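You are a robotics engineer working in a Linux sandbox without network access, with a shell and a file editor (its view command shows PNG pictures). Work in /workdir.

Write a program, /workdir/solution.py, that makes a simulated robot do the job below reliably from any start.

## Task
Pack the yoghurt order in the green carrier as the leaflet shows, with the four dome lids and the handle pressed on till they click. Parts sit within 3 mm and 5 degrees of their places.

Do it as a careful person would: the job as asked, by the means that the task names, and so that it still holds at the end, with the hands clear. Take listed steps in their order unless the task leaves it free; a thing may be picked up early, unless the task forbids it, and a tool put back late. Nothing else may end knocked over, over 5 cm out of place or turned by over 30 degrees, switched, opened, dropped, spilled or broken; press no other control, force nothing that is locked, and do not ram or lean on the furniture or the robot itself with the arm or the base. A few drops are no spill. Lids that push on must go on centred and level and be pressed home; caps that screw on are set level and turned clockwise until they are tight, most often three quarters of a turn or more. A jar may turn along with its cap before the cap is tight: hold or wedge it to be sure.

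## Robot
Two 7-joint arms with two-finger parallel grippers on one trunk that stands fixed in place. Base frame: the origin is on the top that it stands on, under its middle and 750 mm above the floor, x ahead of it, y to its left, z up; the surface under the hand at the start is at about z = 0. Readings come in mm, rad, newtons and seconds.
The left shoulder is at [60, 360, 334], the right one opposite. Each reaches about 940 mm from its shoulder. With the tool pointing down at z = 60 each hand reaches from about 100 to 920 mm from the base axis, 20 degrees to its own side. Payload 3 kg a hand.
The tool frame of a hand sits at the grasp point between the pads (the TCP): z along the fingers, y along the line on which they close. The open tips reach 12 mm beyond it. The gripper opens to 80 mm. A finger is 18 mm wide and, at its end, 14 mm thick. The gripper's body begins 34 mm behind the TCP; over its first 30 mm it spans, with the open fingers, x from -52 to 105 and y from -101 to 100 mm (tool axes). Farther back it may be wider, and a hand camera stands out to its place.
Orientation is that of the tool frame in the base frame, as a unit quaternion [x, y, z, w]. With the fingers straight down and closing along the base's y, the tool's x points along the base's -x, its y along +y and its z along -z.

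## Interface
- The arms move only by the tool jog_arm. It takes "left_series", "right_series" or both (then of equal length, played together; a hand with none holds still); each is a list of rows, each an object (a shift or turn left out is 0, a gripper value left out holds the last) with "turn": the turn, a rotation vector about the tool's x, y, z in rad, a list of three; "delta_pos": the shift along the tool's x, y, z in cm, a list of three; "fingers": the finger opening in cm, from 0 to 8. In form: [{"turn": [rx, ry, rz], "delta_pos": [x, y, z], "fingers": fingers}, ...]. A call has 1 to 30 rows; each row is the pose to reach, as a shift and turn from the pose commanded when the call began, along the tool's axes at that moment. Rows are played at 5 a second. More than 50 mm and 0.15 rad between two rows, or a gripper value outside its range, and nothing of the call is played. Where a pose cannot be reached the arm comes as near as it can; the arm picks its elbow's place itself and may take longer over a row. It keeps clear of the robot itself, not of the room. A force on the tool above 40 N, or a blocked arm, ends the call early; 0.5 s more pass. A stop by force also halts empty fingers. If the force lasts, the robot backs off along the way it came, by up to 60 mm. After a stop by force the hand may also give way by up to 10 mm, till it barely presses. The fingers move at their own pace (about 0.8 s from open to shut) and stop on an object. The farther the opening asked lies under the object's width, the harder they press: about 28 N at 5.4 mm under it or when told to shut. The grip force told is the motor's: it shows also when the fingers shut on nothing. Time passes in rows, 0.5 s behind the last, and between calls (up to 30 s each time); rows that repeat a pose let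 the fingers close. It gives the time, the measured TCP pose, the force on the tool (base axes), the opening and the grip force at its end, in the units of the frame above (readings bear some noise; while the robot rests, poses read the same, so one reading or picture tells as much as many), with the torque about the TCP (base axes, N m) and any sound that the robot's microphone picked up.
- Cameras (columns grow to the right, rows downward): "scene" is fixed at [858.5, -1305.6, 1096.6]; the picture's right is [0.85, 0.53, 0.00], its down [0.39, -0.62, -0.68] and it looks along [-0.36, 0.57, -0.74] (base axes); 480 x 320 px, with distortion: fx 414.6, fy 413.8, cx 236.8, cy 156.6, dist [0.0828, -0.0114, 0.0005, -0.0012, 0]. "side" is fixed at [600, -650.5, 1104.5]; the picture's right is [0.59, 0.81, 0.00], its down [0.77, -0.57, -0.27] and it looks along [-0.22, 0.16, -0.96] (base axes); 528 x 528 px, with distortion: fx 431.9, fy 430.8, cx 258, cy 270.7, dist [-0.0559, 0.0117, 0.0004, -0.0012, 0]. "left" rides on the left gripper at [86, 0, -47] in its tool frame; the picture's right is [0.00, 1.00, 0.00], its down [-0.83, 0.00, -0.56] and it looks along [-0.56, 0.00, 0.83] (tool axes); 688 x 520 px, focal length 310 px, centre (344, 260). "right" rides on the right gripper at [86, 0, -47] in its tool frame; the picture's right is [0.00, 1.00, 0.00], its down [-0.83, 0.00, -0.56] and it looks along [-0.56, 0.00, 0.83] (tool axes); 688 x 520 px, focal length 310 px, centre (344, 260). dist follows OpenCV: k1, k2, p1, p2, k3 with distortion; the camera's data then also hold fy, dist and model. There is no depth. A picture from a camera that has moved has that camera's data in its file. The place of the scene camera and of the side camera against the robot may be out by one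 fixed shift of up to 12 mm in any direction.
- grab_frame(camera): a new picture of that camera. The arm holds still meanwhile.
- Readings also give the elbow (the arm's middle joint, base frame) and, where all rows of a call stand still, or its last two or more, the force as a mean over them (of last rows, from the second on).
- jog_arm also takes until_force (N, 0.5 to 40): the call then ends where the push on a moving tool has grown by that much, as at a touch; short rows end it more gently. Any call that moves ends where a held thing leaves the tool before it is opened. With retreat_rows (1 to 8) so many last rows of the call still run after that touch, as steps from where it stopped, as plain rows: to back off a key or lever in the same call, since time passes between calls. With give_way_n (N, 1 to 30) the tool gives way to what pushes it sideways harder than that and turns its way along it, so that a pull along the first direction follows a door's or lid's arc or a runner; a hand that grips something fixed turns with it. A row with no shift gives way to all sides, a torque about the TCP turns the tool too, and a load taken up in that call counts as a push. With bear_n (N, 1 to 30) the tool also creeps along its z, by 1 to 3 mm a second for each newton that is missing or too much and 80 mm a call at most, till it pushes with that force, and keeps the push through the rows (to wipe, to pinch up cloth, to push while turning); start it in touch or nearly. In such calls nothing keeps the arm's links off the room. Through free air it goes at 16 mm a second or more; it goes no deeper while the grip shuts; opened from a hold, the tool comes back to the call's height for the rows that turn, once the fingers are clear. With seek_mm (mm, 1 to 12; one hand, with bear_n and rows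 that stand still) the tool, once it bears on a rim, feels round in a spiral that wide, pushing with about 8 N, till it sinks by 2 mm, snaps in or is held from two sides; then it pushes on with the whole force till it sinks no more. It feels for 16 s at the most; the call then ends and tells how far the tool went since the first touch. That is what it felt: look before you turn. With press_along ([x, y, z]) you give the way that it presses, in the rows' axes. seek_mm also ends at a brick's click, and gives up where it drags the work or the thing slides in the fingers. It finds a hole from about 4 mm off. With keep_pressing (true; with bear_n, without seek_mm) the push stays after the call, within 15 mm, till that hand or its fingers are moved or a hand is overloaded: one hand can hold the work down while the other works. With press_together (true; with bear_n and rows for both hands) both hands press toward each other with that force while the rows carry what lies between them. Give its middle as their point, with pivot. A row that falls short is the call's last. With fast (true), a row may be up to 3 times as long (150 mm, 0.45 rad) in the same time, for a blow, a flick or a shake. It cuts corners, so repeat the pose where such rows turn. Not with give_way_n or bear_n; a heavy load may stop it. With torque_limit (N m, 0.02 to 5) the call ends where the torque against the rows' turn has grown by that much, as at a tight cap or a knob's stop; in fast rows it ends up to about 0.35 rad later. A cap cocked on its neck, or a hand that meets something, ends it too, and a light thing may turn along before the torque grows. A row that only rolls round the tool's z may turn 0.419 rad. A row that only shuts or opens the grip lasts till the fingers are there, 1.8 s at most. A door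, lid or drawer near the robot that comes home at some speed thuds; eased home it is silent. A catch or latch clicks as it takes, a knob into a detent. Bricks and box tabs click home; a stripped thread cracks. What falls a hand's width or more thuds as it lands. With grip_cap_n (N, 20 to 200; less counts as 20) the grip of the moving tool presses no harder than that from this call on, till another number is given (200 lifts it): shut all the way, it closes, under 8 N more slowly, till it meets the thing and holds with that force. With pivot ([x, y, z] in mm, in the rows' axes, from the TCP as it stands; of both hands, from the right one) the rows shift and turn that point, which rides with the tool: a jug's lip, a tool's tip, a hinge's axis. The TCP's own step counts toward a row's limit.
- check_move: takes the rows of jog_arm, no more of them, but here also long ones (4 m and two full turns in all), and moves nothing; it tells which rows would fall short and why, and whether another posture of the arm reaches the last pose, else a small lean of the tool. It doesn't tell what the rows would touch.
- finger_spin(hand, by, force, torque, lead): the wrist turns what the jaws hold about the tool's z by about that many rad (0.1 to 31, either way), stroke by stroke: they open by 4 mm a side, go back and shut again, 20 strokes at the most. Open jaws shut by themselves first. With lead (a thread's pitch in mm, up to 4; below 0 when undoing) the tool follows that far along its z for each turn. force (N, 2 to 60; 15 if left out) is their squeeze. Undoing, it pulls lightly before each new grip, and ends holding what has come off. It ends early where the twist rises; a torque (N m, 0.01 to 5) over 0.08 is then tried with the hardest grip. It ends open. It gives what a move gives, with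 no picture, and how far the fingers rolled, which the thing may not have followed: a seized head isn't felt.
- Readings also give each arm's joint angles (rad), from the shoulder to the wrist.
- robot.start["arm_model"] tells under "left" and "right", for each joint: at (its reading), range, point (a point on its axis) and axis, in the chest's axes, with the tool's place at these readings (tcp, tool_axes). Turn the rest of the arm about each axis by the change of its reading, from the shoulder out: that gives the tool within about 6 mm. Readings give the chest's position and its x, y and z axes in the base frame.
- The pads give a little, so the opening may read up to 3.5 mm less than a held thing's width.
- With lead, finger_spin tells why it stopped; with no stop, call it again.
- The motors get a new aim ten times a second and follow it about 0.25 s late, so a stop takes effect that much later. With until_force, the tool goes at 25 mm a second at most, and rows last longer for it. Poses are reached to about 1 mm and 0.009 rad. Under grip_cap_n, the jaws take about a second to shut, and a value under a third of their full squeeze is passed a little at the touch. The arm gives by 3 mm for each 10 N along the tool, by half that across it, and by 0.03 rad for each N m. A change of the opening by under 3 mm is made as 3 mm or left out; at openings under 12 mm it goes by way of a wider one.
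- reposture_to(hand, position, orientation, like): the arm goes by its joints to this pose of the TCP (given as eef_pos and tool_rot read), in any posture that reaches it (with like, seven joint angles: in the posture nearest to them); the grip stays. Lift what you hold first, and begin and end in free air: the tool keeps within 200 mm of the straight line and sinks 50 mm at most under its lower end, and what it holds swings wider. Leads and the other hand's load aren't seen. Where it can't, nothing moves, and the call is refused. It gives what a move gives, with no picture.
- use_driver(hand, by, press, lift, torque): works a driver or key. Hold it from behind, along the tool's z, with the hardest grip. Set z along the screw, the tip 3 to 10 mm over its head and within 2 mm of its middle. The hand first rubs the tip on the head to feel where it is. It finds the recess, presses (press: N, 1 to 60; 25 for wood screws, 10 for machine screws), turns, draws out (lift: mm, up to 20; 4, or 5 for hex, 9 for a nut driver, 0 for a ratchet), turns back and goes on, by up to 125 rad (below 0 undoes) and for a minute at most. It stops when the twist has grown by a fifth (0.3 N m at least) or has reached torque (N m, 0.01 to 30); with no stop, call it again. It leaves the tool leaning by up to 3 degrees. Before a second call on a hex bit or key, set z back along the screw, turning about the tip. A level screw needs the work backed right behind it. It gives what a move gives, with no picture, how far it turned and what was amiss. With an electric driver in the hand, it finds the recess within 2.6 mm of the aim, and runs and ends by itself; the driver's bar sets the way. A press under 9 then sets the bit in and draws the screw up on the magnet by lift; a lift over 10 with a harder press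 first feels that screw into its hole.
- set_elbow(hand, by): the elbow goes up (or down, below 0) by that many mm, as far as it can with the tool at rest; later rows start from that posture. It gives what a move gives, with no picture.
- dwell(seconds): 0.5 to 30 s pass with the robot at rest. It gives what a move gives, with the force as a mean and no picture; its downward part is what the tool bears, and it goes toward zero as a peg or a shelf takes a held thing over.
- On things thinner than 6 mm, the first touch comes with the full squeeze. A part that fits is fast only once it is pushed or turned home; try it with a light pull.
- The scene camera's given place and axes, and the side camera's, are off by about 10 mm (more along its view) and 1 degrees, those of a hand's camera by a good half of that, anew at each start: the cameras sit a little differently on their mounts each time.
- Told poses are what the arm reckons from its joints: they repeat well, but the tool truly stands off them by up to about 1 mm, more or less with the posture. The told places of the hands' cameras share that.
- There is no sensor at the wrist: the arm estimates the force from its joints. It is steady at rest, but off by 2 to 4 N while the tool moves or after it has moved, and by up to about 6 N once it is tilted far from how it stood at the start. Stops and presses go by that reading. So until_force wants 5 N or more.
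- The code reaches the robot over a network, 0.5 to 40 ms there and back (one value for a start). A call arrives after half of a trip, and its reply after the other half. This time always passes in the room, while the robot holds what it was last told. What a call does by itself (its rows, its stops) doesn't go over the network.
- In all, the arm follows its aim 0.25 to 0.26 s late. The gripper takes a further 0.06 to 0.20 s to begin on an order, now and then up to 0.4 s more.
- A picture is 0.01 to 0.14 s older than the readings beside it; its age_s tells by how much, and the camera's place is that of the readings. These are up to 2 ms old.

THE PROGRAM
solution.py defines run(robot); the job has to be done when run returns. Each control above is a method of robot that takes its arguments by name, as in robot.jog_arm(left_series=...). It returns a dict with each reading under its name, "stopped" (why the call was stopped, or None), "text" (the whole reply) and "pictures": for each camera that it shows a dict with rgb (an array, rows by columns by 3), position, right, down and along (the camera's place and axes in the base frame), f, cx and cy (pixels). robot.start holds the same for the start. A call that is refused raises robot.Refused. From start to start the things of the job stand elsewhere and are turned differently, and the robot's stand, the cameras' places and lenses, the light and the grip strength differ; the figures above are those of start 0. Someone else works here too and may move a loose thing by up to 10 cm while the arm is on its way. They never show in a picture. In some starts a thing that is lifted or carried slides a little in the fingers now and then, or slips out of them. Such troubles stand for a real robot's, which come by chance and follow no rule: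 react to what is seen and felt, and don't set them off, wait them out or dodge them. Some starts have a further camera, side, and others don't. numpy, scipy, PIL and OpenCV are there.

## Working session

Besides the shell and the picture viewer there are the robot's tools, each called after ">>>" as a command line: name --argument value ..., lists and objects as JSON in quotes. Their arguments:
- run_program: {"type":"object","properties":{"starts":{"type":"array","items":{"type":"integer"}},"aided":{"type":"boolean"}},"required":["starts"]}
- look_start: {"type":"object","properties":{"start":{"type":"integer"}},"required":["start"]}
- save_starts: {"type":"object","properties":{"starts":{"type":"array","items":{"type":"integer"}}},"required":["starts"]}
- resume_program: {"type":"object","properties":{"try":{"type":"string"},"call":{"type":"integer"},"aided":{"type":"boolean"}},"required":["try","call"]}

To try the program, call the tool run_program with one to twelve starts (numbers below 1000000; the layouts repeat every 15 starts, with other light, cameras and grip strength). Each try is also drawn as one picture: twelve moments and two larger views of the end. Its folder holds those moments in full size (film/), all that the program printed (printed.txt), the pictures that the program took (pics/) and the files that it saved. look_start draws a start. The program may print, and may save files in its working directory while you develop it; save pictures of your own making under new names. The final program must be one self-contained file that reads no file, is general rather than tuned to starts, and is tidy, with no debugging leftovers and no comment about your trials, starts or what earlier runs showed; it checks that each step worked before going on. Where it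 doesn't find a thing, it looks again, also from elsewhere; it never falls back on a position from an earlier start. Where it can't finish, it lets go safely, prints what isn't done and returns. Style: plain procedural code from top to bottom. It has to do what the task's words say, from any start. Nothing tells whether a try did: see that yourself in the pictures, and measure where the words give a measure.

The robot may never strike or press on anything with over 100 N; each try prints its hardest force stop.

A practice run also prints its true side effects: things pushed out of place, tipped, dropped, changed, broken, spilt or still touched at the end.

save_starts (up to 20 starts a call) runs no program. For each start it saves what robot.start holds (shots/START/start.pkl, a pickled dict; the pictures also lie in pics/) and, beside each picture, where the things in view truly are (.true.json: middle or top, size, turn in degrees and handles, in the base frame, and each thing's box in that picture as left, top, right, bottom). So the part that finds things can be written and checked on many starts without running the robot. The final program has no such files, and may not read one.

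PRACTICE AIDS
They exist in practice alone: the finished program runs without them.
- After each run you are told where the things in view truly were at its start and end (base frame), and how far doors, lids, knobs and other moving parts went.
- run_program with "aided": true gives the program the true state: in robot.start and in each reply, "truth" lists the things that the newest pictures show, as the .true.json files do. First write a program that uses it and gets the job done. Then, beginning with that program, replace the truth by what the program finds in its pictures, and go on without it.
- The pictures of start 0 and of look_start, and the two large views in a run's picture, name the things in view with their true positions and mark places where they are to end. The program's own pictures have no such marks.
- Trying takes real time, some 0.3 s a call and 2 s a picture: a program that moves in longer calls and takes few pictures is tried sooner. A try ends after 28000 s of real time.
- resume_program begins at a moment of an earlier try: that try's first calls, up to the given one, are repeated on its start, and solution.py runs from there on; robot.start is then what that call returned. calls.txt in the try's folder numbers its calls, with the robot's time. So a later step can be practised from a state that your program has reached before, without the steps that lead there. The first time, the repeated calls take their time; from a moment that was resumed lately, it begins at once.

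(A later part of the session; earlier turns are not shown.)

```bash
cd /workdir; ls; ls src dev | head -200; wc -l src/*.py; cmp solution.py dev/final_b.py && echo same
```

```text
__pycache__
data
dev
pics
runs
shots
solution.py
src
start0
truth_all.txt
dev:
base0.py
build.sh
cal0.pkl
cal0.py
cal1.pkl
cal1.py
dg.py
dry.py
e1.py
e2.py
e3.py
final_a.py
final_b.py
ik.py
ik0.py
join.py
kin.py
lg.sh
lint.py
map.py
mont.py
off.py
p.py
pk.py
prof.py
rack.py
rect.py
res.py
rv.py
side.py
st.py
survey.py
sv.py
t1.py
t10.py
t11.py
t12.py
t13.py
t14.py
t15.py
t16.py
t17.py
t18.py
t19.py
t2.py
t20.py
t21.py
t22.py
t23.py
t24.py
t25.py
t26.py
t27.py
t28.py
t29.py
t3.py
t30.py
t31.py
t32.py
t33.py
t34.py
t4.py
t40.py
t41.py
t42.py
t43.py
t44.py
t45.py
t46.py
t47.py
t48.py
t49.py
t5.py
t50.py
t51.py
t52.py
t53.py
t54.py
t55.py
t56.py
t57.py
t58.py
t59.py
t6.py
t60.py
t61.py
t62.py
t63.py
t64.py
t65.py
t66.py
t67.py
t68.py
t69.py
t7.py
t70.py
t71.py
t72.py
t73.py
t74.py
t75.py
t76.py
t8.py
t80.py
t81.py
t82.py
t83.py
t84.py
t85.py
t86.py
t87.py
t88.py
t89.py
t9.py
t90.py
t91.py
t92.py
t93.py
wrap.py
x1.py
x2.py
x3.py
x4.py
x5.py
x6.py
x7.py
x8.py

src:
a_head.py
b_geo.py
c_arm.py
d_move.py
e_shape.py
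f_fit.py
g_find.py
h_plan.py
i_see.py
j_do.py
k_job.py
   18 src/a_head.py
   64 src/b_geo.py
  189 src/c_arm.py
   84 src/d_move.py
  179 src/e_shape.py
  182 src/f_fit.py
  397 src/g_find.py
  268 src/h_plan.py
  177 src/i_see.py
  333 src/j_do.py
   61 src/k_job.py
 1952 total
same
```

```bash
cd /workdir; cat src/a_head.py src/b_geo.py src/e_shape.py
```

```text
"""Packs the yoghurt order with the right arm, guided by the camera on its hand.

The hand looks over the table and fits the outlines of the things to its pictures. Each part is
then gripped, measured in the fingers, lined up over its seat and lowered by feel; lids and the
handle are pressed till they click, the other parts are looked at afterwards. A part that is gone
or slips out is searched for and taken again. The left hand only helps to turn a part over.

Lengths are in mm. A pose is a 4 x 4 matrix in the base frame. A part's own frame sits in the
middle of its foot with z up. All that is known of the robot and the table is kept in one
dict, `world`.
"""
from contextlib import suppress

import cv2
import numpy as np
from scipy.spatial import ConvexHull, cKDTree
from scipy.spatial.transform import Rotation

# ---------------------------------------------------------------- poses

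X, Y, Z = 0, 1, 2


def shift(x=0.0, y=0.0, z=0.0):
    pose = np.zeros(np.broadcast(x, y, z).shape + (4, 4)) + np.eye(4)
    pose[..., X, 3], pose[..., Y, 3], pose[..., Z, 3] = x, y, z
    return pose


def turn(axis, angle):
    i, j = (axis + 1) % 3, (axis + 2) % 3
    pose = np.zeros(np.shape(angle) + (4, 4)) + np.eye(4)
    pose[..., i, i] = pose[..., j, j] = np.cos(angle)
    pose[..., j, i], pose[..., i, j] = np.sin(angle), -np.sin(angle)
    return pose


def stepped(pose, step, pivot=None):
    """The pose shifted by step[:3] and turned about a pivot by the rotation vector step[3:]."""
    pivot = pose[:3, 3] if pivot is None else pivot
    move = shift(*(pivot + step[:3]))
    move[:3, :3] = Rotation.from_rotvec(step[3:]).as_matrix()
    return move @ shift(*-pivot) @ pose


def between(start, end):
    """The shift and rotation vector that lead from one pose to another, in the first's axes."""
    move = np.linalg.inv(start) @ end
    return move[:3, 3], Rotation.from_matrix(move[:3, :3]).as_rotvec()


def line_frame(start, end):
    """A frame at one point whose z points to another."""
    x, y, z = end - start
    return shift(*start) @ turn(Z, np.arctan2(y, x)) @ turn(Y, np.arctan2(np.hypot(x, y), z))


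def carried(pose, points):
    return points @ np.swapaxes(pose[..., :3, :3], -1, -2) + pose[..., None, :3, 3]


def norm(vectors):
    return np.sqrt((vectors * vectors).sum(-1))


def tilt(pose):
    return np.degrees(np.arccos(np.clip(pose[..., Z, Z], -1, 1)))


def grid(*axes):
    return np.stack(np.meshgrid(*axes, indexing="ij"), -1).reshape(-1, len(axes))


def span(low, high, step):
    return np.linspace(low, high, int(np.ceil((high - low) / step)) + 1)


def pointing_down(yaw, lean):
    """Tool axes. At yaw 0 the camera is on the robot's side; a lean raises the camera's side."""
    return turn(Z, np.radians(yaw)) @ turn(Y, np.pi + np.radians(lean))


# ---------------------------------------------------------------- the things, their shapes and their seats

MAT_TOP = 8.0

# Round parts: the outline as (radius, height) from foot to top, and the circles that show as edges.
PROFILES = {
    "pot": [(21, 0), (27, 57), (29, 57), (29, 60)],
    "berry": [(23.5, 0), (23.5, 7), (28.5, 7), (28.5, 9), (25, 9), (25, 21.6)],
    "lid": [(31.4, 0), (31.4, 6.5), (28.5, 8.4), (26.5, 23.2)],
    "honey": [(17, 0), (17, 35), (16.4, 35), (16.4, 45)],
}
RINGS = {
    "pot": [(20.7, 0.6), (24.7, 34), (26.6, 53), (29, 57), (28.9, 59.3), (26.1, 60)],
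    "berry": [(28.5, 7), (28.5, 9.2), (25.3, 9.3), (24.9, 21.6)],
    "lid": [(31.2, 0.3), (31.4, 6.4), (28.5, 8.4), (26.5, 23.3)],
    "honey": [(17, 0.9), (16.8, 35.8), (16.6, 43.8), (14.1, 45)],
}
PROFILES["granola"], RINGS["granola"] = PROFILES["berry"], RINGS["berry"]

# Flat parts stand in their x-z plane: their thickness, and the right half of their outline from the foot up.
PLATES = {
    "spoon": (2.0, [(4, 0), (4.8, 2), (4.25, 60), (5.2, 64.5), (9, 70.5), (11, 76), (12, 83), (11.3, 89.5),
                    (8.5, 95), (3.5, 99.5)]),
    "handle": (4.0, [(30, 0), (30, 26), (50, 26), (50, 130), (40, 140)]),
}
HANDLE_HOLE = [(36, 122), (36, 100)]

# Blocks: length, width, height, and their openings as (x, y, radius) or (x, y, half length, half width).
POT_POCKETS = [(45 * i, 45 * j) for i in (1, -1) for j in (1, -1)]
HONEY_POCKETS = [(101, 0), (-101, 0)]
SPOON_SLOTS = [(101 * i, 55 * j) for i in (1, -1) for j in (1, -1)]
RACK_SLOTS = {"spoon": [(x, -30) for x in (-75, -25, 25, 75)], "handle": [(0, 30)]}
BLOCKS = {
    "carrier": (250, 170, 34, [(*p, 25.1) for p in POT_POCKETS] + [(*p, 17.7) for p in HONEY_POCKETS]
                + [(*p, 5.3, 1.7) for p in SPOON_SLOTS] + [(0, 0, 30.4, 2.25)]),
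    "rack": (200, 96, 30, []),
}
CHAMFER = 1.6

# The leaflet's steps: each part's kind and its seat, which is a kind of block and a place in that block's frame.
STEPS = [
    [("pot", ("carrier", x, y, 4)) for x, y in POT_POCKETS],
    [("berry" if x * y > 0 else "granola", ("carrier", x, y, 56.3)) for x, y in POT_POCKETS],
    [("lid", ("carrier", x, y, 60.5)) for x, y in POT_POCKETS],
    [("honey", ("carrier", x, y, 12.5)) for x, y in HONEY_POCKETS],
    [("spoon", ("carrier", x, y, 6)) for x, y in SPOON_SLOTS],
    [("handle", ("carrier", 0, 0, 8))],
]
CLICKING = ("lid", "handle")

# The leaflet is on a wedge that faces along its x. Its frame is in the middle of the lower edge.
LEAFLET_SLOPE, LEAFLET_WIDTH, LEAFLET_HEIGHT = np.radians(60), 420, 280
LEAFLET_LINES = (-210, -200, -67, 67, 200, 210)  # its sides, and the lines between its pictures


def centre(thing):
    return (thing["pose"] @ [0, 0, HEIGHTS[thing["kind"]] / 2, 1])[:3]


def circle(x, y, z, radius, count):
    """Points on a level circle, and its direction at each."""
    a = np.arange(count) * 2 * np.pi / count
    return (np.c_[x + radius * np.cos(a), y + radius * np.sin(a), z + 0 * a], np.c_[-np.sin(a), np.cos(a), 0 * a])


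def line(start, end, step):
    count = max(round(norm(end - start) / step), 1)
    share = (np.arange(count)[:, None] + 0.5) / count
    return start + share * (end - start), (end - start) / norm(end - start) + 0 * share


def joined(pieces):
    return tuple(np.concatenate(column) for column in zip(*pieces))


def sides(corners):
    return zip(corners, np.roll(corners, -1, 0))


def polygon(corners, step):
    return joined([line(a, b, step) for a, b in sides(corners)])


def rectangle(x, y, z, a, b, step):
    return polygon(np.array([[x + a, y + b, z], [x - a, y + b, z], [x - a, y - b, z], [x + a, y - b, z]], float), step)


def mirrored(half):
    """The corners of a flat part's outline, from its right half."""
    return np.insert(np.vstack([half, np.multiply(half[::-1], [-1, 1])]).astype(float), Y, 0, 1)


def edges(kind, eye):
    """Points on the edges that show from an eye, and the edges' directions; all in the thing's frame."""
    if kind == "leaflet":
        top = LEAFLET_HEIGHT * np.array([-1 / np.tan(LEAFLET_SLOPE), 0, 1])
        return joined([line(0.1 * top + [0, y, 0], 0.7 * top + [0, y, 0], 8) for y in LEAFLET_LINES])
    if kind in BLOCKS:
        length, width, top, openings = BLOCKS[kind]
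        return joined([rectangle(0, 0, top, length / 2, width / 2, 8)] + [
            circle(x, y, top - CHAMFER, size[0], 24) if len(size) == 1 else rectangle(x, y, top - CHAMFER, *size, 5)
            for x, y, *size in openings])
    points, ways = plate_edges(kind, eye) if kind in PLATES else round_edges(kind, eye)
    shown = faces_eye(kind, points, eye) | (kind == "lid")
    return points[shown], ways[shown]


def plate_edges(kind, eye):
    """The outlines of both faces; seen edge-on, also the ends of the strip that shows."""
    thickness, half = PLATES[kind]
    loop, face = mirrored(half), np.array([0, thickness / 2, 0])
    if kind == "spoon":
        points, ways = joined([line(a, b, 4 if abs(a - b)[Z] > 20 else 1.5) for a, b in sides(loop)])
    else:
        points, ways = joined([polygon(loop, 6), polygon(mirrored(HANDLE_HOLE), 6)])
    pieces = [(points + face, ways), (points - face, ways)]
    if abs(eye[Y]) < 0.2 * norm(eye):
        facing = np.cross(np.roll(loop, -1, 0) - loop, eye - loop)[:, Y] > 0
        pieces += [line(end - 0.7 * face, end + 0.7 * face, 0.4) for end in loop[facing != np.roll(facing, 1)]]
    return joined(pieces)


def round_edges(kind, eye):
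    """The circles, and the sides as they show against the background."""
    pieces = [circle(0, 0, z, r, 36) for r, z in RINGS[kind]]
    profile = PROFILES[kind]
    for (r0, z0), (r1, z1) in zip(profile, profile[1:]):
        reach = r0 + (r1 - r0) / max(z1 - z0, 1e-6) * (eye[Z] - z0)
        if z1 - z0 > 5 and abs(reach) < norm(eye[:2]):
            for a in np.arctan2(eye[Y], eye[X]) + np.arccos(reach / norm(eye[:2])) * np.array([1, -1]):
                out = np.array([np.cos(a), np.sin(a), 0])
                pieces.append(line(r0 * out + [0, 0, z0], r1 * out + [0, 0, z1], 3.5))
    return joined(pieces)


def faces_eye(kind, points, eye):
    """Which points of a part its own body does not hide. A face that is seen at a graze counts as hidden."""
    steps = np.array([0.7, 1.5, 3, 6, 10, 15, 21, 28, 36, 46, 58, 80])[:, None]
    probes = points + steps[..., None] * (eye - points) / norm(eye - points)[:, None]
    thickness, half = PLATES.get(kind) or (0, PROFILES[kind])
    radii, levels = np.transpose(half)
    solid = np.interp(probes[..., Z], levels, radii, left=0, right=0)
    if thickness:
        return ((np.abs(probes[..., X]) > solid - 0.2) | (np.abs(probes[..., Y]) > thickness / 2 + steps / 16)).all(0)
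    return (norm(probes[..., :2]) > solid - 0.5).all(0)


def surface(kind):
    """Points all over a thing's surface, in its frame."""
    if kind == "leaflet":
        points = grid(span(0, 1, 0.1), span(-0.5, 0.5, 0.025), span(0, 1, 0.04))
        back, side, level = points[(points[:, X] == 0) | (np.abs(points[:, Y]) == 0.5)].T
        depth = LEAFLET_HEIGHT / np.tan(LEAFLET_SLOPE)
        return np.c_[-depth * (level + back * (1 - level)), LEAFLET_WIDTH * side, LEAFLET_HEIGHT * level]
    if kind in BLOCKS:
        length, width, top, _ = BLOCKS[kind]
        return np.vstack([grid(span(-length / 2, length / 2, 11), span(-width / 2, width / 2, 11), [top])]
                         + [rectangle(0, 0, z, length / 2, width / 2, 8)[0] for z in span(0, top, 12)])
    if kind in PLATES:
        thickness, half = PLATES[kind]
        return np.vstack([polygon(mirrored(half) * [share, 1, 1] + [0, side * thickness / 2, 0], 6)[0]
                          for side in (1, -1) for share in span(0, 1, 12 / np.max(half, 0)[0])[1:]])
    radii, levels = np.transpose(PROFILES[kind])
    bands = [(np.interp(z, levels, radii), z) for z in span(0, levels[-1], 11)[1:-1]]
    tops = [(r, levels[-1]) for r in span(0, radii[-1], 11)[:-1]]
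    return np.vstack([circle(0, 0, z, r, int(r) + 2)[0] for r, z in PROFILES[kind] + bands + tops])


def hull_planes(points):
    return np.unique(ConvexHull(points).equations.round(3), axis=0)


KINDS = [*PROFILES, *PLATES, *BLOCKS, "leaflet"]
SURFACES = {kind: surface(kind) for kind in KINDS}
HEIGHTS = {kind: SURFACES[kind][:, Z].max() for kind in KINDS}
HULLS = {kind: hull_planes(np.vstack([circle(0, 0, z, r + 0.5, 12)[0] for r, z in PROFILES[kind]])
                           if kind in PROFILES else SURFACES[kind]) for kind in KINDS}
```

```bash
cd /workdir; cat src/j_do.py
```

```text
# ---------------------------------------------------------------- taking and placing a part

TOUCH = 8  # the force that counts as a touch, in N
PRESSES = (22, 30)  # the forces to try in turn till a part clicks
HANDOVER = shift(540, -75, 300) @ turn(X, -np.pi / 2) @ turn(Z, np.pi / 2)  # a part's pose between the two hands


def holds(world):
    if world["held"] is None or world["reading"]["right_finger_force"] < 1.5:
        return False
    width = world["grip"]["width"]
    return 0.75 * width - 1 < finger_gap(world) < width + 6


def let_go(world, gap, height):
    set_fingers(world, gap)
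    world["held"] = None
    glide(world, raised(world["aim"], height), 15, until_force=20)
    refresh_obstacles(world)


def see_held(world, view):
    """Measures how the part sits in the fingers, where it may slide and turn. A lid goes oval there."""
    part, bare, tool = world["held"], [dict(view, held=[])], view["tool"]
    if not is_flat(world["grip"]):
        squash = max(1 - finger_gap(world) / 59, 0) * (part["kind"] == "lid")
        shape = np.diag([1 + 0.18 * squash, 1 - squash, 1, 1])
        rock, bias = (2, 1) if part["kind"] in PLATES else (0.7, 1.4)
        poses = tool @ turn(Y, np.radians([0, 5, -5, 10, -10, 18, -18])) @ world["in_hand"] @ shape
        before = scored(world, dict(part, pose=poses[0]), bare, [])
        seen = fit(world, before, bare, [1.5, 0.5, 1.5, rock, 2, rock], tool, [])
        slid = best_fit(world, part, poses, bare, [3, 0.6, 3, rock, 3.5, rock], tool, [])
        if slid["score"] * min(slid["points"] / (seen["points"] + 1), 1) > bias * seen["score"] + 0.03:
            seen = slid
        seen["pose"] = seen["pose"] @ np.linalg.inv(shape)
        trace("held", before["score"], seen["score"], seen["points"], *turned(np.linalg.inv(view["tool"]) @ seen["pose"], world["in_hand"], part), finger_gap(world), world["reading"]["right_finger_force"], truth(world, seen), "SLID" * (seen is slid))
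        if seen["points"] > 14 and seen["score"] > max(0.3, before["score"] + 0.12 * (part["kind"] in PLATES)):
            world["in_hand"] = np.linalg.inv(tool) @ seen["pose"]
    part["pose"] = tool @ world["in_hand"]
    trace("   in hand", truth(world, part))


def is_flat(grip):
    """Whether a grip is on the faces of a flat part, so that the camera sees the part edge-on."""
    return grip["width"] < 10


def pick(world, plan):
    """Takes a part and lifts it, and tells whether it is in the hand."""
    part, grip = plan["part"], plan["grip"]
    part["pose"] = plan["tool"] @ np.linalg.inv(grip["pose"])
    set_fingers(world, grip["opening"])
    if not travel(world, plan["joints"]):
        return False
    for height in (32, 0):
        view = look(world)
        if block_of(part):
            follow(world, block_of(part), [view])
        seen = fit(world, part, [view], [0, 0.7, 0, 0.7, 0, 0.3] if is_flat(grip) else small_spread(part))
        trace("see", seen["score"], seen["points"], centre(seen) - centre(part), tilt(seen["pose"]), truth(world, seen))
        if part["kind"] == "lid" and height:
            inverse = fit(world, dict(part, pose=part["pose"] @ flipped("lid")), [view], [4, 4, 4, 10, 10, 0])
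            if inverse["score"] > max(seen["score"] + 0.05, LEAST_SCORE["lid"]):
                trace("other way up", inverse["score"], tilt(inverse["pose"]))
                part.update(inverse)
                return False
        if not is_there(world, seen, [view], 0.5 if part["kind"] in PLATES else 0.8):
            let_go(world, grip["opening"], 5 if height else HOVER - 32)
            return False
        part.update(seen)
        target = raised(part["pose"] @ grip["pose"], height)
        glide(world, target, 8, until_force=TOUCH + 2)
        if norm(between(world["aim"], target)[0]) > 4:
            let_go(world, grip["opening"], 40)
            return False
    if "feels" in grip:
        glide(world, shift(z=-11) @ target, 1, until_force=TOUCH - 2)
        trace("felt", tool_pose(world)[Z, 3] - target[Z, 3], world["reading"]["right_contact_force"])
    set_fingers(world, 0)
    world.update(held=part, grip=grip, in_hand=np.linalg.inv(world["aim"]) @ part["pose"])
    trace("gripped", finger_gap(world), world["reading"]["right_finger_force"])
    if not holds(world):
        let_go(world, grip["opening"], HOVER)
        return False
    part.pop("seat", None)
    refresh_obstacles(world)
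    glide(world, raised(world["aim"], HOVER), 12)
    trace("lifted", finger_gap(world), world["reading"]["right_finger_force"])
    if holds(world):
        see_held(world, look(world))
    return holds(world)


def bring(world, goals):
    """Carries the held part till it hovers over a goal, and gives the plan for setting it there."""
    for _ in range(4):
        plan = plan_place(world, world["held"], dict(world["grip"], pose=np.linalg.inv(world["in_hand"])), goals, 45)
        trace("bring", plan and (round(plan["cost"], 1), plan["drop"], plan["joints"]))
        if plan and travel(world, plan["joints"]) and holds(world):
            return dict(plan, in_hand=world["in_hand"])
        if plan is None or not holds(world):
            break
        glide(world, shift(z=30) @ world["aim"], 10, until_force=2 * TOUCH)
        world["doubt"] += 2
    return None


def aim_at_seat(world, seat, view):
    """Where the view puts a seat: in the carrier, or on what is packed below it."""
    pose = seat_pose(world, seat)
    below = [thing for thing in world["things"] if thing.get("seat", ())[:3] == seat[:3]]
    if below:
        top = max(below, key=lambda thing: thing["seat"][3])
        seen = fit(world, top, [view], [1, 1, 0.5, 0, 0, 0])
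        trace("below", seen["score"], seen["points"], centre(seen) - centre(top), (top["pose"] - pose)[:2, 3])
        if seen["score"] > 0.3 and seen["points"] > 25:
            top["pose"] = seen["pose"]
        pose[:2, 3] = top["pose"][:2, 3]
    return pose


def line_up(world, plan, height, nudge=0):
    """Looks at the held part and its seat, and moves it to a height over the seat.

    A nudge is an angle by which the part's foot is swung. Gives the tool's pose for the part to be
    home; None if the part or the seat's block is gone, or if the part has turned since the plan was made.
    """
    view = look(world)
    if not holds(world):
        return None
    see_held(world, view)
    if not follow(world, block_of(plan["goal"]), [view]) or norm(between(plan["in_hand"], world["in_hand"])[1]) > 0.1:
        return None
    stance = np.linalg.inv(plan["goal"]["poses"][0]) @ plan["pose"]
    target = aim_at_seat(world, plan["goal"]["seat"], view) @ stance @ np.linalg.inv(turn(Y, nudge) @ world["in_hand"])
    glide(world, shift(z=height) @ target, 8, until_force=TOUCH + 2)
    return target


def push_home(world, target, clicking):
    """Lowers the held part into its seat, and tells whether it went all the way, or else clicked."""
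    clicks = world["clicks"]
    glide(world, shift(z=3 * clicking) @ target, 2.5, until_force=TOUCH)
    trace("inserted", tool_pose(world)[Z, 3] - target[Z, 3], world["reading"]["right_contact_force"], finger_gap(world))
    if not clicking:
        return tool_pose(world)[Z, 3] - target[Z, 3] < 4.5 and holds(world)
    for force in PRESSES:
        if world["clicks"] == clicks and tool_pose(world)[Z, 3] - target[Z, 3] < (12 if force == PRESSES[0] else 6):
            glide(world, shift(z=-force / 2 - 3) @ target, 1, until_force=force)
            trace("pressed", force, tool_pose(world)[Z, 3] - target[Z, 3], world["reading"]["right_contact_force"], finger_gap(world))
            glide(world, tool_pose(world), 3)
    return world["clicks"] > clicks


def insert(world, plan):
    """Puts the held part into its seat, and tells whether it went home. A flat part may have to feel for its slot."""
    kind = world["held"]["kind"]
    entry = SEAT_DEPTH[kind] - plan["drop"] + 6
    nudges = [0, 0]
    if kind in PLATES:
        step = 3.5 / world["grip"]["pose"][Z, 3]
        nudges += [side * angle for angle in np.arange(step, 0.3 if is_flat(world["grip"]) else 1.5 * step, step)
                   for side in (1, -1)]
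    if line_up(world, plan, entry) is None:
        return False
    for nudge in nudges:
        target = line_up(world, plan, entry, nudge)
        if target is None:
            return False
        if push_home(world, target, kind in CLICKING and block_of(plan["goal"]) == "carrier"):
            world["held"]["pose"] = shift(z=-plan["drop"]) @ target @ turn(Y, nudge) @ world["in_hand"]
            return True
        glide(world, shift(z=entry + 4) @ target, 6)
    return False


def sits_in(world, part, seat):
    off = between(seat_pose(world, seat), part["pose"])[0]
    slack = 4.5 if part["kind"] in PLATES else 3
    return norm(off[:2]) < slack and abs(off[Z]) < slack and tilt(part["pose"]) < 5


def confirm(world, part, seat):
    """Looks whether a part that was let go sits in its seat."""
    for second_look in (False, True):
        views = look_around(world, centre(part), STEEP) if second_look else [look(world)]
        if views and follow(world, seat[0], views):
            seen = fit(world, part, views, small_spread(part))
            trace("confirm", seen["score"], seen["points"], between(seat_pose(world, seat), seen["pose"])[0], tilt(seen["pose"]), truth(world, seen))
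            if is_there(world, seen, views) and sits_in(world, seen, seat):
                part["pose"][:2, 3] = seen["pose"][:2, 3]
                return True
    return False


def set_aside(world):
    """Sets the held part down on the mat or in the rack, if it can."""
    part = world["held"]
    plan = bring(world, spare_goals(world, part))
    if plan and block_of(plan["goal"]):
        seat_held(world, plan["goal"]["seat"])
    elif plan:
        see_held(world, look(world))
        target = plan["pose"] @ np.linalg.inv(world["in_hand"])
        glide(world, shift(z=8) @ target, 8, until_force=TOUCH + 2)
        if glide(world, shift(z=-12) @ target, 1.5, until_force=TOUCH - 2):
            glide(world, shift(z=HOVER) @ target, 8)
        else:
            part["pose"] = tool_pose(world) @ world["in_hand"]
            trace("set aside", centre(part), tilt(part["pose"]))
            let_go(world, world["grip"]["opening"], HOVER)


def drag_clear(world, part):
    """Draws a lying flat part out to where there is more room, with the shut fingers pressed on it."""
    plan = plan_drag(world, part)
    set_fingers(world, 0)
    if plan and travel(world, plan["joints"]):
        trace("drag", centre(part), plan["way"])
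        if glide(world, plan["tool"], 8, until_force=TOUCH + 2):
            glide(world, shift(z=-15) @ plan["tool"], 1, until_force=TOUCH - 2)
            glide(world, shift(z=-2.5) @ world["aim"], 2)
            trace("bearing", tool_pose(world)[:3, 3], world["reading"]["right_contact_force"])
            glide(world, shift(*plan["way"]) @ world["aim"], 5, until_force=3 * TOUCH)
            part["pose"] = shift(*(tool_pose(world) - plan["tool"])[:2, 3]) @ part["pose"]
        glide(world, shift(z=HOVER) @ world["aim"], 12)


def hand_over(world, grip):
    """Lets the left hand take the held part by a grip, and tells whether it has it."""
    part = world["held"]
    joints, _ = best_posture(world, HANDOVER[None] @ np.linalg.inv(world["in_hand"]))
    if joints is None or not travel(world, joints) or not holds(world):
        return False
    see_held(world, look(world))
    taking = part["pose"] @ turn(Z, -np.pi / 2) @ grip["pose"]
    set_fingers(world, grip["opening"], "left")
    if glide_left(world, taking @ shift(z=-70)) and glide_left(world, taking, 6, until_force=TOUCH + 2):
        set_fingers(world, 0, "left")
        trace("left grip", world["reading"]["left_finger_gap"], finger_gap(world))
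        if world["reading"]["left_finger_gap"] > 0.7 * grip["width"]:
            set_fingers(world, world["grip"]["opening"])
            world["held"] = None
        else:
            set_fingers(world, grip["opening"], "left")
    glide_left(world, taking @ shift(z=-170), 20)
    return world["held"] is None


def turn_over(world):
    """Hands a part that is held by its foot to the left hand, which stands it upright on the mat."""
    part = world["held"]
    grip = grips(dict(part, pose=np.eye(4)))[0]
    tools = [shift(*spot, MAT_TOP) @ turn(Z, yaw) @ grip["pose"] for spot in spare_spots(world, part, LEFT_SHOULDER)
             for yaw in (0, -0.5, 0.5, -1) if norm(spot - LEFT_SHOULDER[:2]) < 750]
    tools = [tool for tool in tools if hand_room(tool, hand_boxes(grip["opening"]), world["cloud"], 0) > 12]
    trace("turn over", len(tools))
    if tools and hand_over(world, grip):
        look_at(world, (400, -750, 20), 375, 0, 30)
        for tool in tools[:5]:
            if glide_left(world, shift(z=220) @ tool, 25):
                break
        down = tool_pose(world, "left")
        down[Z, 3] = tool[Z, 3]
        glide_left(world, shift(z=15) @ down, 20, until_force=TOUCH + 4)
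        glide_left(world, shift(z=-12) @ down, 1.5, until_force=TOUCH - 2)
        part["pose"] = tool_pose(world, "left") @ np.linalg.inv(grip["pose"])
        set_fingers(world, grip["opening"], "left")
    park_left_arm(world)


def seat_held(world, seat):
    """Puts the held part into a seat and lets go, and tells whether it sits there."""
    part = world["held"]
    for _ in range(3):
        place = bring(world, [seat_goal(world, part["kind"], seat)])
        if place and insert(world, place):
            let_go(world, world["grip"]["width"] + LOOSE, place["hover"])
            clicked = part["kind"] in CLICKING and seat[0] == "carrier"
            if clicked or confirm(world, part, seat):
                part["seat"] = seat
            break
        if not place or not holds(world):
            break
        glide(world, shift(z=HOVER) @ world["aim"], 8)
        look_again(world, seat_pose(world, seat)[:3, 3], seat[0])
    return "seat" in part


def free_hand(world):
    """Lowers what the hand still holds till it touches, and lets go. That part, or one that fell, counts as missing."""
    part = world["held"]
    if part and not holds(world):
        print(f"The {part['kind']} has slipped out of the fingers.")
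    for _ in range(12):
        if not holds(world) or not glide(world, shift(z=-40) @ world["aim"], 1.5, until_force=TOUCH):
            break
    if part:
        trace("LOST", finger_gap(world), world["reading"]["right_finger_force"], tool_pose(world)[:3, 3], world["reading"]["right_contact_force"])
        part["pose"] = tool_pose(world) @ world["in_hand"]
        let_go(world, world["grip"]["opening"], 20)
        forget(world, part)


def carry_out(world, plan, seat=None):
    """Takes a part and puts it into the seat, if the plan leads there; or else turns it over or sets it aside."""
    part = plan["part"]
    trace("PLAN", part["kind"], seat and seat[1:3], centre(part), tilt(part["pose"]), "cost", plan["cost"], "lean", np.degrees(np.arctan2(plan["grip"]["pose"][Z, X], -plan["grip"]["pose"][Z, Z])), "w", plan["grip"]["width"], "feels" * ("feels" in plan["grip"]), "drop", plan.get("place", {}).get("drop"), bool(seat) and "place" in plan and plan["place"]["goal"].get("seat") == seat)
    if pick(world, plan):
        if "place" not in plan:
            turn_over(world)
        elif block_of(plan["place"]["goal"]) == "carrier" and seat_held(world, seat):
            return
        for _ in range(3):
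            if holds(world):
                set_aside(world)
        if holds(world):
            travel(world, plan["joints"])  # back over the place where it was taken
    free_hand(world)
    look_again(world, centre(part), part["kind"])


def transfer(world, kind, seat):
    """One try at filling a seat. Without a plan for that, the hand makes room or looks again."""
    plan = plan_next(world, kind, seat)
    if plan:
        carry_out(world, plan, seat)
        return
    trace("no plan", kind)
    parts = sorted(unpacked(world, kind), key=lambda part: "seat" in part)
    if parts and kind in PLATES and tilt(parts[0]["pose"]) > 55 and world["doubt"] > 0:
        drag_clear(world, parts[0])
    look_again(world, centre(parts[0]) if parts else seat_pose(world, seat)[:3, 3], kind)
```

```bash
cd /workdir; cat src/f_fit.py src/k_job.py src/i_see.py
```

```text
# ---------------------------------------------------------------- pictures, and fitting shapes to them


def make_view(picture, gap):
    """A picture of the hand camera with its edge map and the tool's pose."""
    told = shift(*picture["position"])
    told[:3, :3] = Rotation.from_matrix(np.c_[picture["right"], picture["down"], picture["along"]]).as_matrix()
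    colour = cv2.GaussianBlur(picture["rgb"].astype(np.float32), (0, 0), 0.7)
    across, down = cv2.Sobel(np.sqrt(colour + 8), -1, 1, 0), cv2.Sobel(np.sqrt(colour + 8), -1, 0, 1)
    tensor = np.dstack([(across * across).sum(2), (across * down).sum(2), (down * down).sum(2)])
    tensor /= np.percentile(tensor[..., 0] + tensor[..., 2], 35) + 0.1
    lens = picture["f"], np.array([picture["cx"], picture["cy"]]) - 0.5
    view = dict(rgb=picture["rgb"], colour=colour, tensor=tensor, lens=lens, tool=told @ np.linalg.inv(CAMERA), held=[])
    free = np.zeros(colour.shape[:2], np.uint8)
    free[4:-4, 4:-4] = 1
    for corners in box_corners(hand_boxes(gap)[:6]):
        outline = cv2.convexHull(pixels(view, carried(np.linalg.inv(CAMERA), corners)).astype(np.int32))
        cv2.fillConvexPoly(free, outline, 0)
    view["free"] = cv2.erode(free, np.ones((13, 13), np.uint8), borderValue=1)
    return view


def grab(world):
    return world["robot"].grab_frame(camera="right")["pictures"]["right"]


def look(world):
    view = make_view(grab(world), finger_gap(world))
    if world["held"]:
        view["held"] = [dict(world["held"], pose=view["tool"] @ world["in_hand"])]
    return view


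def camera_pose(world, view):
    return view["tool"] @ world["mount"]


def pixels(view, seen):
    focal, middle = view["lens"]
    return focal * seen[..., :2] / np.maximum(seen[..., 2:], 1) + middle


def project(world, view, points):
    return pixels(view, carried(np.linalg.inv(camera_pose(world, view)), points))


def sample(image, places, how=cv2.INTER_LINEAR):
    """An image's values at a table of pixel places; zero outside."""
    return cv2.remap(image, np.clip(places, -9, 9999).astype(np.float32), None, how)


def in_sight(world, view, points, others):
    """Which points lie in the picture and behind neither the fingers nor other things."""
    shown = sample(view["free"], project(world, view, points)[None], cv2.INTER_NEAREST)[0] > 0
    eye = camera_pose(world, view)[:3, 3]
    for other in others + view["held"]:
        planes = HULLS[other["kind"]] @ np.linalg.inv(other["pose"])
        start, rate = points @ planes[:, :3].T + planes[:, 3], (eye - points) @ planes[:, :3].T
        cut = -start / np.where(np.abs(rate) < 1e-9, 1e-9, rate)
        enters, leaves = np.where(rate < 0, cut, 0).max(1), np.where(rate >= 0, cut, 1).min(1)
        shown &= np.maximum(enters, 0) >= leaves
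    return shown


def measure(world, view, thing, others, reach):
    """For each edge point in sight: the picture's edges across it, and how motions shift it.

    The first is a table of edge strength (0 to 1) in quarter pixels, up to reach pixels to both
    sides. The second is in pixels for each step of the thing (6) and of the camera (6).
    """
    camera = camera_pose(world, view)
    points, ways = edges(thing["kind"], (np.linalg.inv(thing["pose"]) @ camera)[:3, 3])
    points, ways = carried(thing["pose"], points), ways @ thing["pose"][:3, :3].T
    shown = in_sight(world, view, points, others)
    if shown.sum() < 8:
        return np.zeros((0, 8 * reach + 1)), np.zeros((0, 12))
    points, ways = points[shown], ways[shown]
    seen = carried(np.linalg.inv(camera), points)
    places = pixels(view, seen)
    normals = (project(world, view, points + ways / 10) - places) @ [[0, 1], [-1, 0]]
    normals /= norm(normals)[:, None] + 1e-9
    offsets = np.arange(-4 * reach - 1, 4 * reach + 2) / 4
    tensor = sample(view["tensor"], places[:, None] + offsets[:, None] * normals[:, None], cv2.INTER_LANCZOS4)
    u, v = normals[:, :1], normals[:, 1:]
    energy = u * u * tensor[..., 0] + 2 * u * v * tensor[..., 1] + v * v * tensor[..., 2]
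    total = np.maximum(tensor[..., 0] + tensor[..., 2], 0)
    strength = np.maximum(4 * energy - 3 * total, 0) / (total + 6) * (0.7 + 0.3 * total / (total + 150))
    crests = (energy[:, 1:-1] > energy[:, :-2]) & (energy[:, 1:-1] >= energy[:, 2:])
    pull = np.c_[normals, -(normals * seen[:, :2]).sum(1) / seen[:, Z]] * view["lens"][0] / seen[:, 2:]
    outside = pull @ camera[:3, :3].T
    slopes = np.c_[outside, np.cross(points - centre(thing), outside), -pull, -np.cross(seen, pull)]
    return np.minimum(strength[:, 1:-1], 1) * crests, slopes


def smeared(table, width):
    """Each entry raised to the best of its neighbours along the row, the farther ones counting less."""
    best = table.copy()
    for step in range(1, min(int(10 * width), table.shape[1])):
        fade = np.exp(-0.5 * (step / 4 / width) ** 2)
        np.maximum(best[:, step:], fade * table[:, :-step], out=best[:, step:])
        np.maximum(best[:, :-step], fade * table[:, step:], out=best[:, :-step])
    return best


def neighbours(world, thing):
    """The things that may hide part of this one. One of its kind in the same place is the thing itself."""
    return [other for other in world["things"] if other is not world["held"] and other["kind"] != "leaflet"
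            and 20 * (other["kind"] == thing["kind"]) <= norm(centre(other) - centre(thing)) < 260]


def scored(world, thing, views, others):
    """The thing with its number of edge points in sight, and the share of them that the views bear out."""
    table = joined([measure(world, view, thing, others, 3) for view in views])[0]
    return dict(thing, score=smeared(table, 0.8)[:, 12].sum() / (len(table) + 4), points=len(table))


def fit(world, thing, views, spread, frame=None, others=None, mount_spread=(0,) * 6):
    """The thing moved to where its edges best meet those in the views, with a score from 0 to 1.

    spread tells how far its pose may be off along and about a frame's axes, its own if none is given
    (mm, degrees), and mount_spread the same for the camera on the hand, which is corrected as well.
    """
    others = neighbours(world, thing) if others is None else others
    frame = thing["pose"] @ shift(z=HEIGHTS[thing["kind"]] / 2) if frame is None else frame
    thing = dict(thing, score=0.0, points=0)
    basis = np.diag(np.r_[spread, mount_spread] * np.tile(np.repeat([1, np.pi / 180], 3), 2))
    basis[3:6] = frame[:3, :3] @ basis[3:6]
    basis[:3] = frame[:3, :3] @ basis[:3] + np.cross(basis[3:6], centre(thing) - frame[:3, 3], axis=0)
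    basis = basis[:, basis.any(0)]
    taken = np.zeros(basis.shape[1])
    for scale, width in ((1, 0), (0.4, 0), (0.15, 0), (0, 1.2), (0, 0.8), (0, 0.6)):
        reach = 3
        if scale:
            slopes = joined([measure(world, view, thing, others, 1) for view in views])[1] @ basis
            reach += int(min(2.5 * scale * norm(slopes).mean(), 45)) if len(slopes) else 0
        table, slopes = joined([measure(world, view, thing, others, reach) for view in views])
        if len(table) == 0:
            return thing
        if scale:
            step = coarse_step(world["random"], table, slopes @ basis, taken, scale)
        else:
            step = fine_step(table, slopes @ basis, taken, width)
        taken += step
        thing["pose"] = stepped(thing["pose"], basis[:6] @ step, centre(thing))
        world["mount"] = world["mount"] @ stepped(np.eye(4), basis[6:] @ step)
    return scored(world, thing, views, others)


def best_fit(world, thing, poses, views, spread, frame=None, others=None):
    """The best of the fits that begin at several poses."""
    fits = [fit(world, dict(thing, pose=pose), views, spread, frame, others) for pose in poses]
    return max(fits, key=lambda seen: seen["score"])


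def coarse_step(random, table, slopes, taken, scale):
    """Tries many steps at random, closing in on the one that brings most edge points onto edges."""
    rows = random.permutation(len(table))[:260]
    table, slopes = table[rows], slopes[rows]
    middle = table.shape[1] // 2
    mean, cover = np.zeros(len(taken)), scale ** 2 * np.eye(len(taken))
    for _ in range(5):
        width = np.sqrt(((slopes @ cover) * slopes).sum(1).mean()) / 5 + 0.6
        wide = np.pad(smeared(table, min(width, 3)), ((0, 0), (1, 1)))
        steps = random.multivariate_normal(mean, 1.3 * cover + 1e-6 * np.eye(len(taken)), 700)
        columns = np.clip(4 * steps @ slopes.T + middle + 1.5, 0, wide.shape[1] - 1).astype(int)
        gain = wide[np.arange(len(wide)), columns].mean(1) - 0.006 * norm(taken + steps) ** 2
        best = steps[np.argsort(-gain)[:25]]
        mean, cover = best[:8].mean(0), np.atleast_2d(np.cov(best.T))
    return mean


def fine_step(table, slopes, taken, width):
    """A least-squares step that takes each edge point to its nearest good edge."""
    offsets = (np.arange(table.shape[1]) - table.shape[1] // 2) / 4
    step = np.zeros(len(taken))
    for _ in range(3):
        fits = table * np.exp(-0.5 * ((offsets - (slopes @ step)[:, None]) / width) ** 2)
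        weighted = slopes.T * fits.max(1)
        step = np.linalg.solve(weighted @ slopes + np.eye(len(taken)), weighted @ offsets[fits.argmax(1)] - taken)
    return step


# ---------------------------------------------------------------- the job


def move_out_hemmed_parts(world):
    """Moves parts out of tight places while the empty carrier still leaves room for the hand."""
    for doubt in (0, 1.5, 3, 3):
        parts = hemmed_in(world)
        if not parts:
            break
        world["doubt"] = doubt
        plans = [plan_transfer(world, part, spare_goals(world, part), 55) for part in parts]
        if any(plans):
            carry_out(world, min(filter(None, plans), key=lambda plan: plan["cost"]))


def pack(world):
    """Goes through the leaflet's steps. Seats near the arm's foot are hardest, so they come first."""
    for step in STEPS:
        for kind, seat in sorted(step, key=lambda item: norm(seat_pose(world, item[1])[:2, 3] - SHOULDER[:2])):
            for attempt in range(9):
                if open_seats(world, [(kind, seat)]) and world["vain_searches"] < 3:
                    world["doubt"] = attempt / 2
                    transfer(world, kind, seat)
        if open_seats(world, step):
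            return


def raise_hands(world):
    """Takes both hands up and out of the way, and tells whether they are."""
    glide(world, shift(z=max(330 - world["aim"][Z, 3], 0)) @ world["aim"])
    glide(world, shift(x=max(300 - world["aim"][X, 3], 0)) @ world["aim"])
    return park_left_arm(world)


def run(robot):
    world = dict(
        robot=robot,
        reading=robot.start,  # the robot's last reply
        things=[],  # what has been found: each with its kind, its pose and, once it sits in one, its seat
        held=None,  # the part in the right hand
        floor=160,  # the level to stay above; high until the table has been seen
        clicks=0,
        doubt=0,  # grows with each failed try; plans then vary, and may come nearer to the robot itself
        vain_searches=0,
        refused=[],  # postures that the robot would not go to
        balance=np.ones(3),  # takes the light's cast out of a colour
        random=np.random.default_rng(0),
    )
    world["aim"] = tool_pose(world)
    refresh_obstacles(world)
    try:
        if raise_hands(world) and take_stock(world):
            move_out_hemmed_parts(world)
            pack(world)
            look_at(world, centre(things_of(world, "carrier")[0]), 380, 0, 34)  # takes the hand clear
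    except robot.Refused as refusal:
        print("The robot refused a move:", refusal)
        world["aim"] = tool_pose(world)
        free_hand(world)
    left = [kind for step in STEPS for kind, _ in open_seats(world, step)]
    print("Not packed: " + ", ".join(left) if left else "The order is packed.")
# ---------------------------------------------------------------- looking about

SURVEY = [((x, y, 20), 375, (y - SHOULDER[Y]) / 14, lean)
          for x, lean, way in ((230, 48, 1), (480, 28, -1)) for y in range(-880, 0, 160)[::way]]
# Ways to look at a place: the distance, the yaw and the lean.
STEEP, LOW, BEHIND = [(290, 0, 34), (290, 70, 25), (290, -80, 25)], [(300, -20, 55), (280, 40, 65)], [(310, 170, -8)]


def look_at(world, target, distance, yaw, lean):
    """A list with a view of a point from about that way; empty if the arm can't take one."""
    for farther, turned, leaned in sorted(grid([0, 60], [0, 25, -25, 60, -60, 180], [0, 15, -15, -35]),
                                          key=lambda change: np.abs(change) @ [0.5, 0.6, 1]):
        aim = CAMERA @ [0, -0.12 * (distance + farther), distance + farther, 1]
        tool = shift(*target) @ pointing_down(yaw + turned, lean + leaned) @ shift(*-aim[:3])
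        if moving_room(world, tool, max(world["floor"], 100)) > 20:
            joints, cost = best_posture(world, tool[None])
            if cost < 5 and np.abs(joints[4]) < 2 and travel(world, joints):
                return [look(world)]
    return []


def survey(world, twist=0):
    """Views of the whole table."""
    return [view for target, *way in SURVEY for view in look_around(world, target, [way], twist)]


def look_around(world, target, ways, twist=0):
    return [view for distance, yaw, lean in ways for view in look_at(world, target, distance, yaw + twist, lean)]


def calibrate(world, views, twist):
    """Finds the carrier, and from views all round it where the camera sits on the hand."""
    world["mount"] = CAMERA
    for pose in carrier_guesses(world, views):
        around = look_around(world, pose[:3, 3] + [0, 0, HEIGHTS["carrier"]], STEEP + BEHIND + LOW[:1], twist)
        if len(around) > 2:
            carrier = fit(world, dict(kind="carrier", pose=pose), around[:1], [8, 8, 6, 0, 0, 2])
            carrier["pose"][Z, 3] = MAT_TOP
            views += around
            for share in (1, 0.4):
                spread, mount_spread = share * np.array([[6, 6, 0, 0, 0, 1], [4, 4, 7, 0.5, 0.5, 0.5]])
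                near = views_of(world, views, centre(carrier), 10)
                carrier = fit(world, carrier, near, spread, mount_spread=mount_spread)
            trace("calibrated", carrier["score"], carrier["pose"][:3, 3], between(CAMERA, world["mount"]))
            if carrier["score"] > 0.45:
                world["things"].append(carrier)
                balance_colours(world, carrier, around)
                return True
    return False


def find_missing(world, views, guessers=(usual_guesses, toppled_guesses)):
    """Adds all things that are not known yet and that the views show."""
    if missing(world, "leaflet"):
        find_leaflet(world, views)
    for kind in LEAST_SCORE:
        for guesses in guessers:
            find_kind(world, views, kind, guesses)
    refresh_obstacles(world)


def take_stock(world):
    """Looks over the table till all things are found, and tells whether the job can begin."""
    for twist in (0, 30, -30):
        views = survey(world, twist)
        if things_of(world, "carrier") or calibrate(world, views, twist):
            find_missing(world, views)
        if not things_of(world, "spoon") + things_of(world, "handle"):
            world["things"] = [thing for thing in world["things"] if thing["kind"] != "rack"]
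        trace("stock", twist, {kind: missing(world, kind) for kind in COUNTS if missing(world, kind)})
        if not any(missing(world, kind) for kind in COUNTS):
            break
    if missing(world, "carrier") or missing(world, "leaflet"):
        return False
    on_mat = [carried(thing["pose"], SURFACES[thing["kind"]])[:, :2] for thing in world["things"]
              if tilt(thing["pose"]) < 4 and abs(thing["pose"][Z, 3] - MAT_TOP) < 4]
    world["mat"], world["floor"] = hull_planes(np.vstack(on_mat)), MAT_TOP
    world["slots"] = [(thing["kind"], thing["seat"]) for thing in world["things"] if block_of(thing)]
    for thing in [thing for thing in world["things"] if is_aslant(thing)]:
        trace("aslant", thing["kind"], centre(thing), tilt(thing["pose"]), thing["score"])
        views = look_around(world, centre(thing), STEEP[1:] + LOW)
        update_things(world, views)
        find_missing(world, views)
        trace("aslant", thing["kind"], centre(thing), tilt(thing["pose"]), thing["score"])
    return True


def is_there(world, thing, views, share=0.75):
    score = thing["score"] / LEAST_SCORE[thing["kind"]]
    return score > 1.5 or score > share and colour_share(world, thing, views) > 0.12


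def forget(world, thing):
    world["things"] = [other for other in world["things"] if other is not thing]


def follow(world, kind, views, search_too=False):
    """Moves the carrier or the rack, with all in it, to where the views show it. False if they show that it is gone."""
    for block in things_of(world, kind):
        seen = fit(world, block, views, small_spread(block))
        if search_too and not is_there(world, seen, views, 1):
            anew = dict(world, things=[])
            find_kind(anew, views, kind, usual_guesses)
            seen = (anew["things"] or [seen])[0]
            if seen["pose"][:3, X] @ block["pose"][:3, X] < 0:
                seen["pose"] = seen["pose"] @ turn(Z, np.pi)
        trace(kind, seen["score"], seen["points"], (seen["pose"] - block["pose"])[:3, 3])
        if is_there(world, seen, views):
            move = seen["pose"] @ np.linalg.inv(block["pose"])
            for thing in world["things"]:
                if thing is block or block_of(thing) == kind:
                    thing["pose"] = move @ thing["pose"]
        elif seen["points"] > 15:
            return False
    return True


def update_things(world, views):
    """Checks the loose things that the views show, and forgets those that are gone."""
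    for thing in world["things"]:
        near = views_of(world, views, centre(thing))
        if len(near) < 2 or thing["kind"] == "leaflet" or block_of(thing) == "carrier" or thing is world["held"]:
            continue
        if thing["kind"] in BLOCKS:
            follow(world, thing["kind"], near, True)
            continue
        seen = refit(world, thing, near, small_spread(thing))
        if is_there(world, seen, near, 0.9):
            thing.update(seen)
        elif seen["points"] > 30:
            trace("gone", thing["kind"], centre(thing), seen["score"])
            forget(world, thing)
    refresh_obstacles(world)


def unexplained(world, view):
    """A view without the edges of the known things."""
    kept = np.ones_like(view["free"])
    for thing in world["things"]:
        eye = (np.linalg.inv(thing["pose"]) @ camera_pose(world, view))[:3, 3]
        points = carried(thing["pose"], edges(thing["kind"], eye)[0])
        for u, v in project(world, view, points)[in_sight(world, view, points, neighbours(world, thing))]:
            cv2.circle(kept, (round(u), round(v)), 4, 0, -1)
    return dict(view, tensor=view["tensor"] * kept[..., None])


def find_dropped(world, views):
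    if any(missing(world, kind) for kind in LEAST_SCORE):
        find_missing(world, [unexplained(world, view) for view in views], [dropped_guesses])


def look_again(world, place, kind):
    """Looks round a place, and then over the whole table, till no thing of the kind is missing."""
    twist = world["random"].uniform(-25, 25)
    views = look_around(world, [*place[:2], 30], STEEP, twist)
    update_things(world, views)
    if missing(world, kind):
        views += look_around(world, [*place[:2], 30], LOW, twist)
    find_dropped(world, views)
    if missing(world, kind):
        views += survey(world, twist)
        update_things(world, views)
        find_dropped(world, views)
        world["vain_searches"] += missing(world, kind) > 0


def small_spread(thing):
    """How far a known thing may be off, along and about its own axes."""
    if thing["kind"] in BLOCKS:
        return [2, 2, 1, 0, 0, 0.7]
    if thing["kind"] in PLATES and abs(thing["pose"][Z, Y]) > 0.9999:
        return [2, 0.3, 2, 0, 2, 0]
    if thing["kind"] in PLATES:
        return [0.7] * 6 if block_of(thing) else [2] * 6
    return [2.5, 2.5, 1.8, 3, 3, 0]
```

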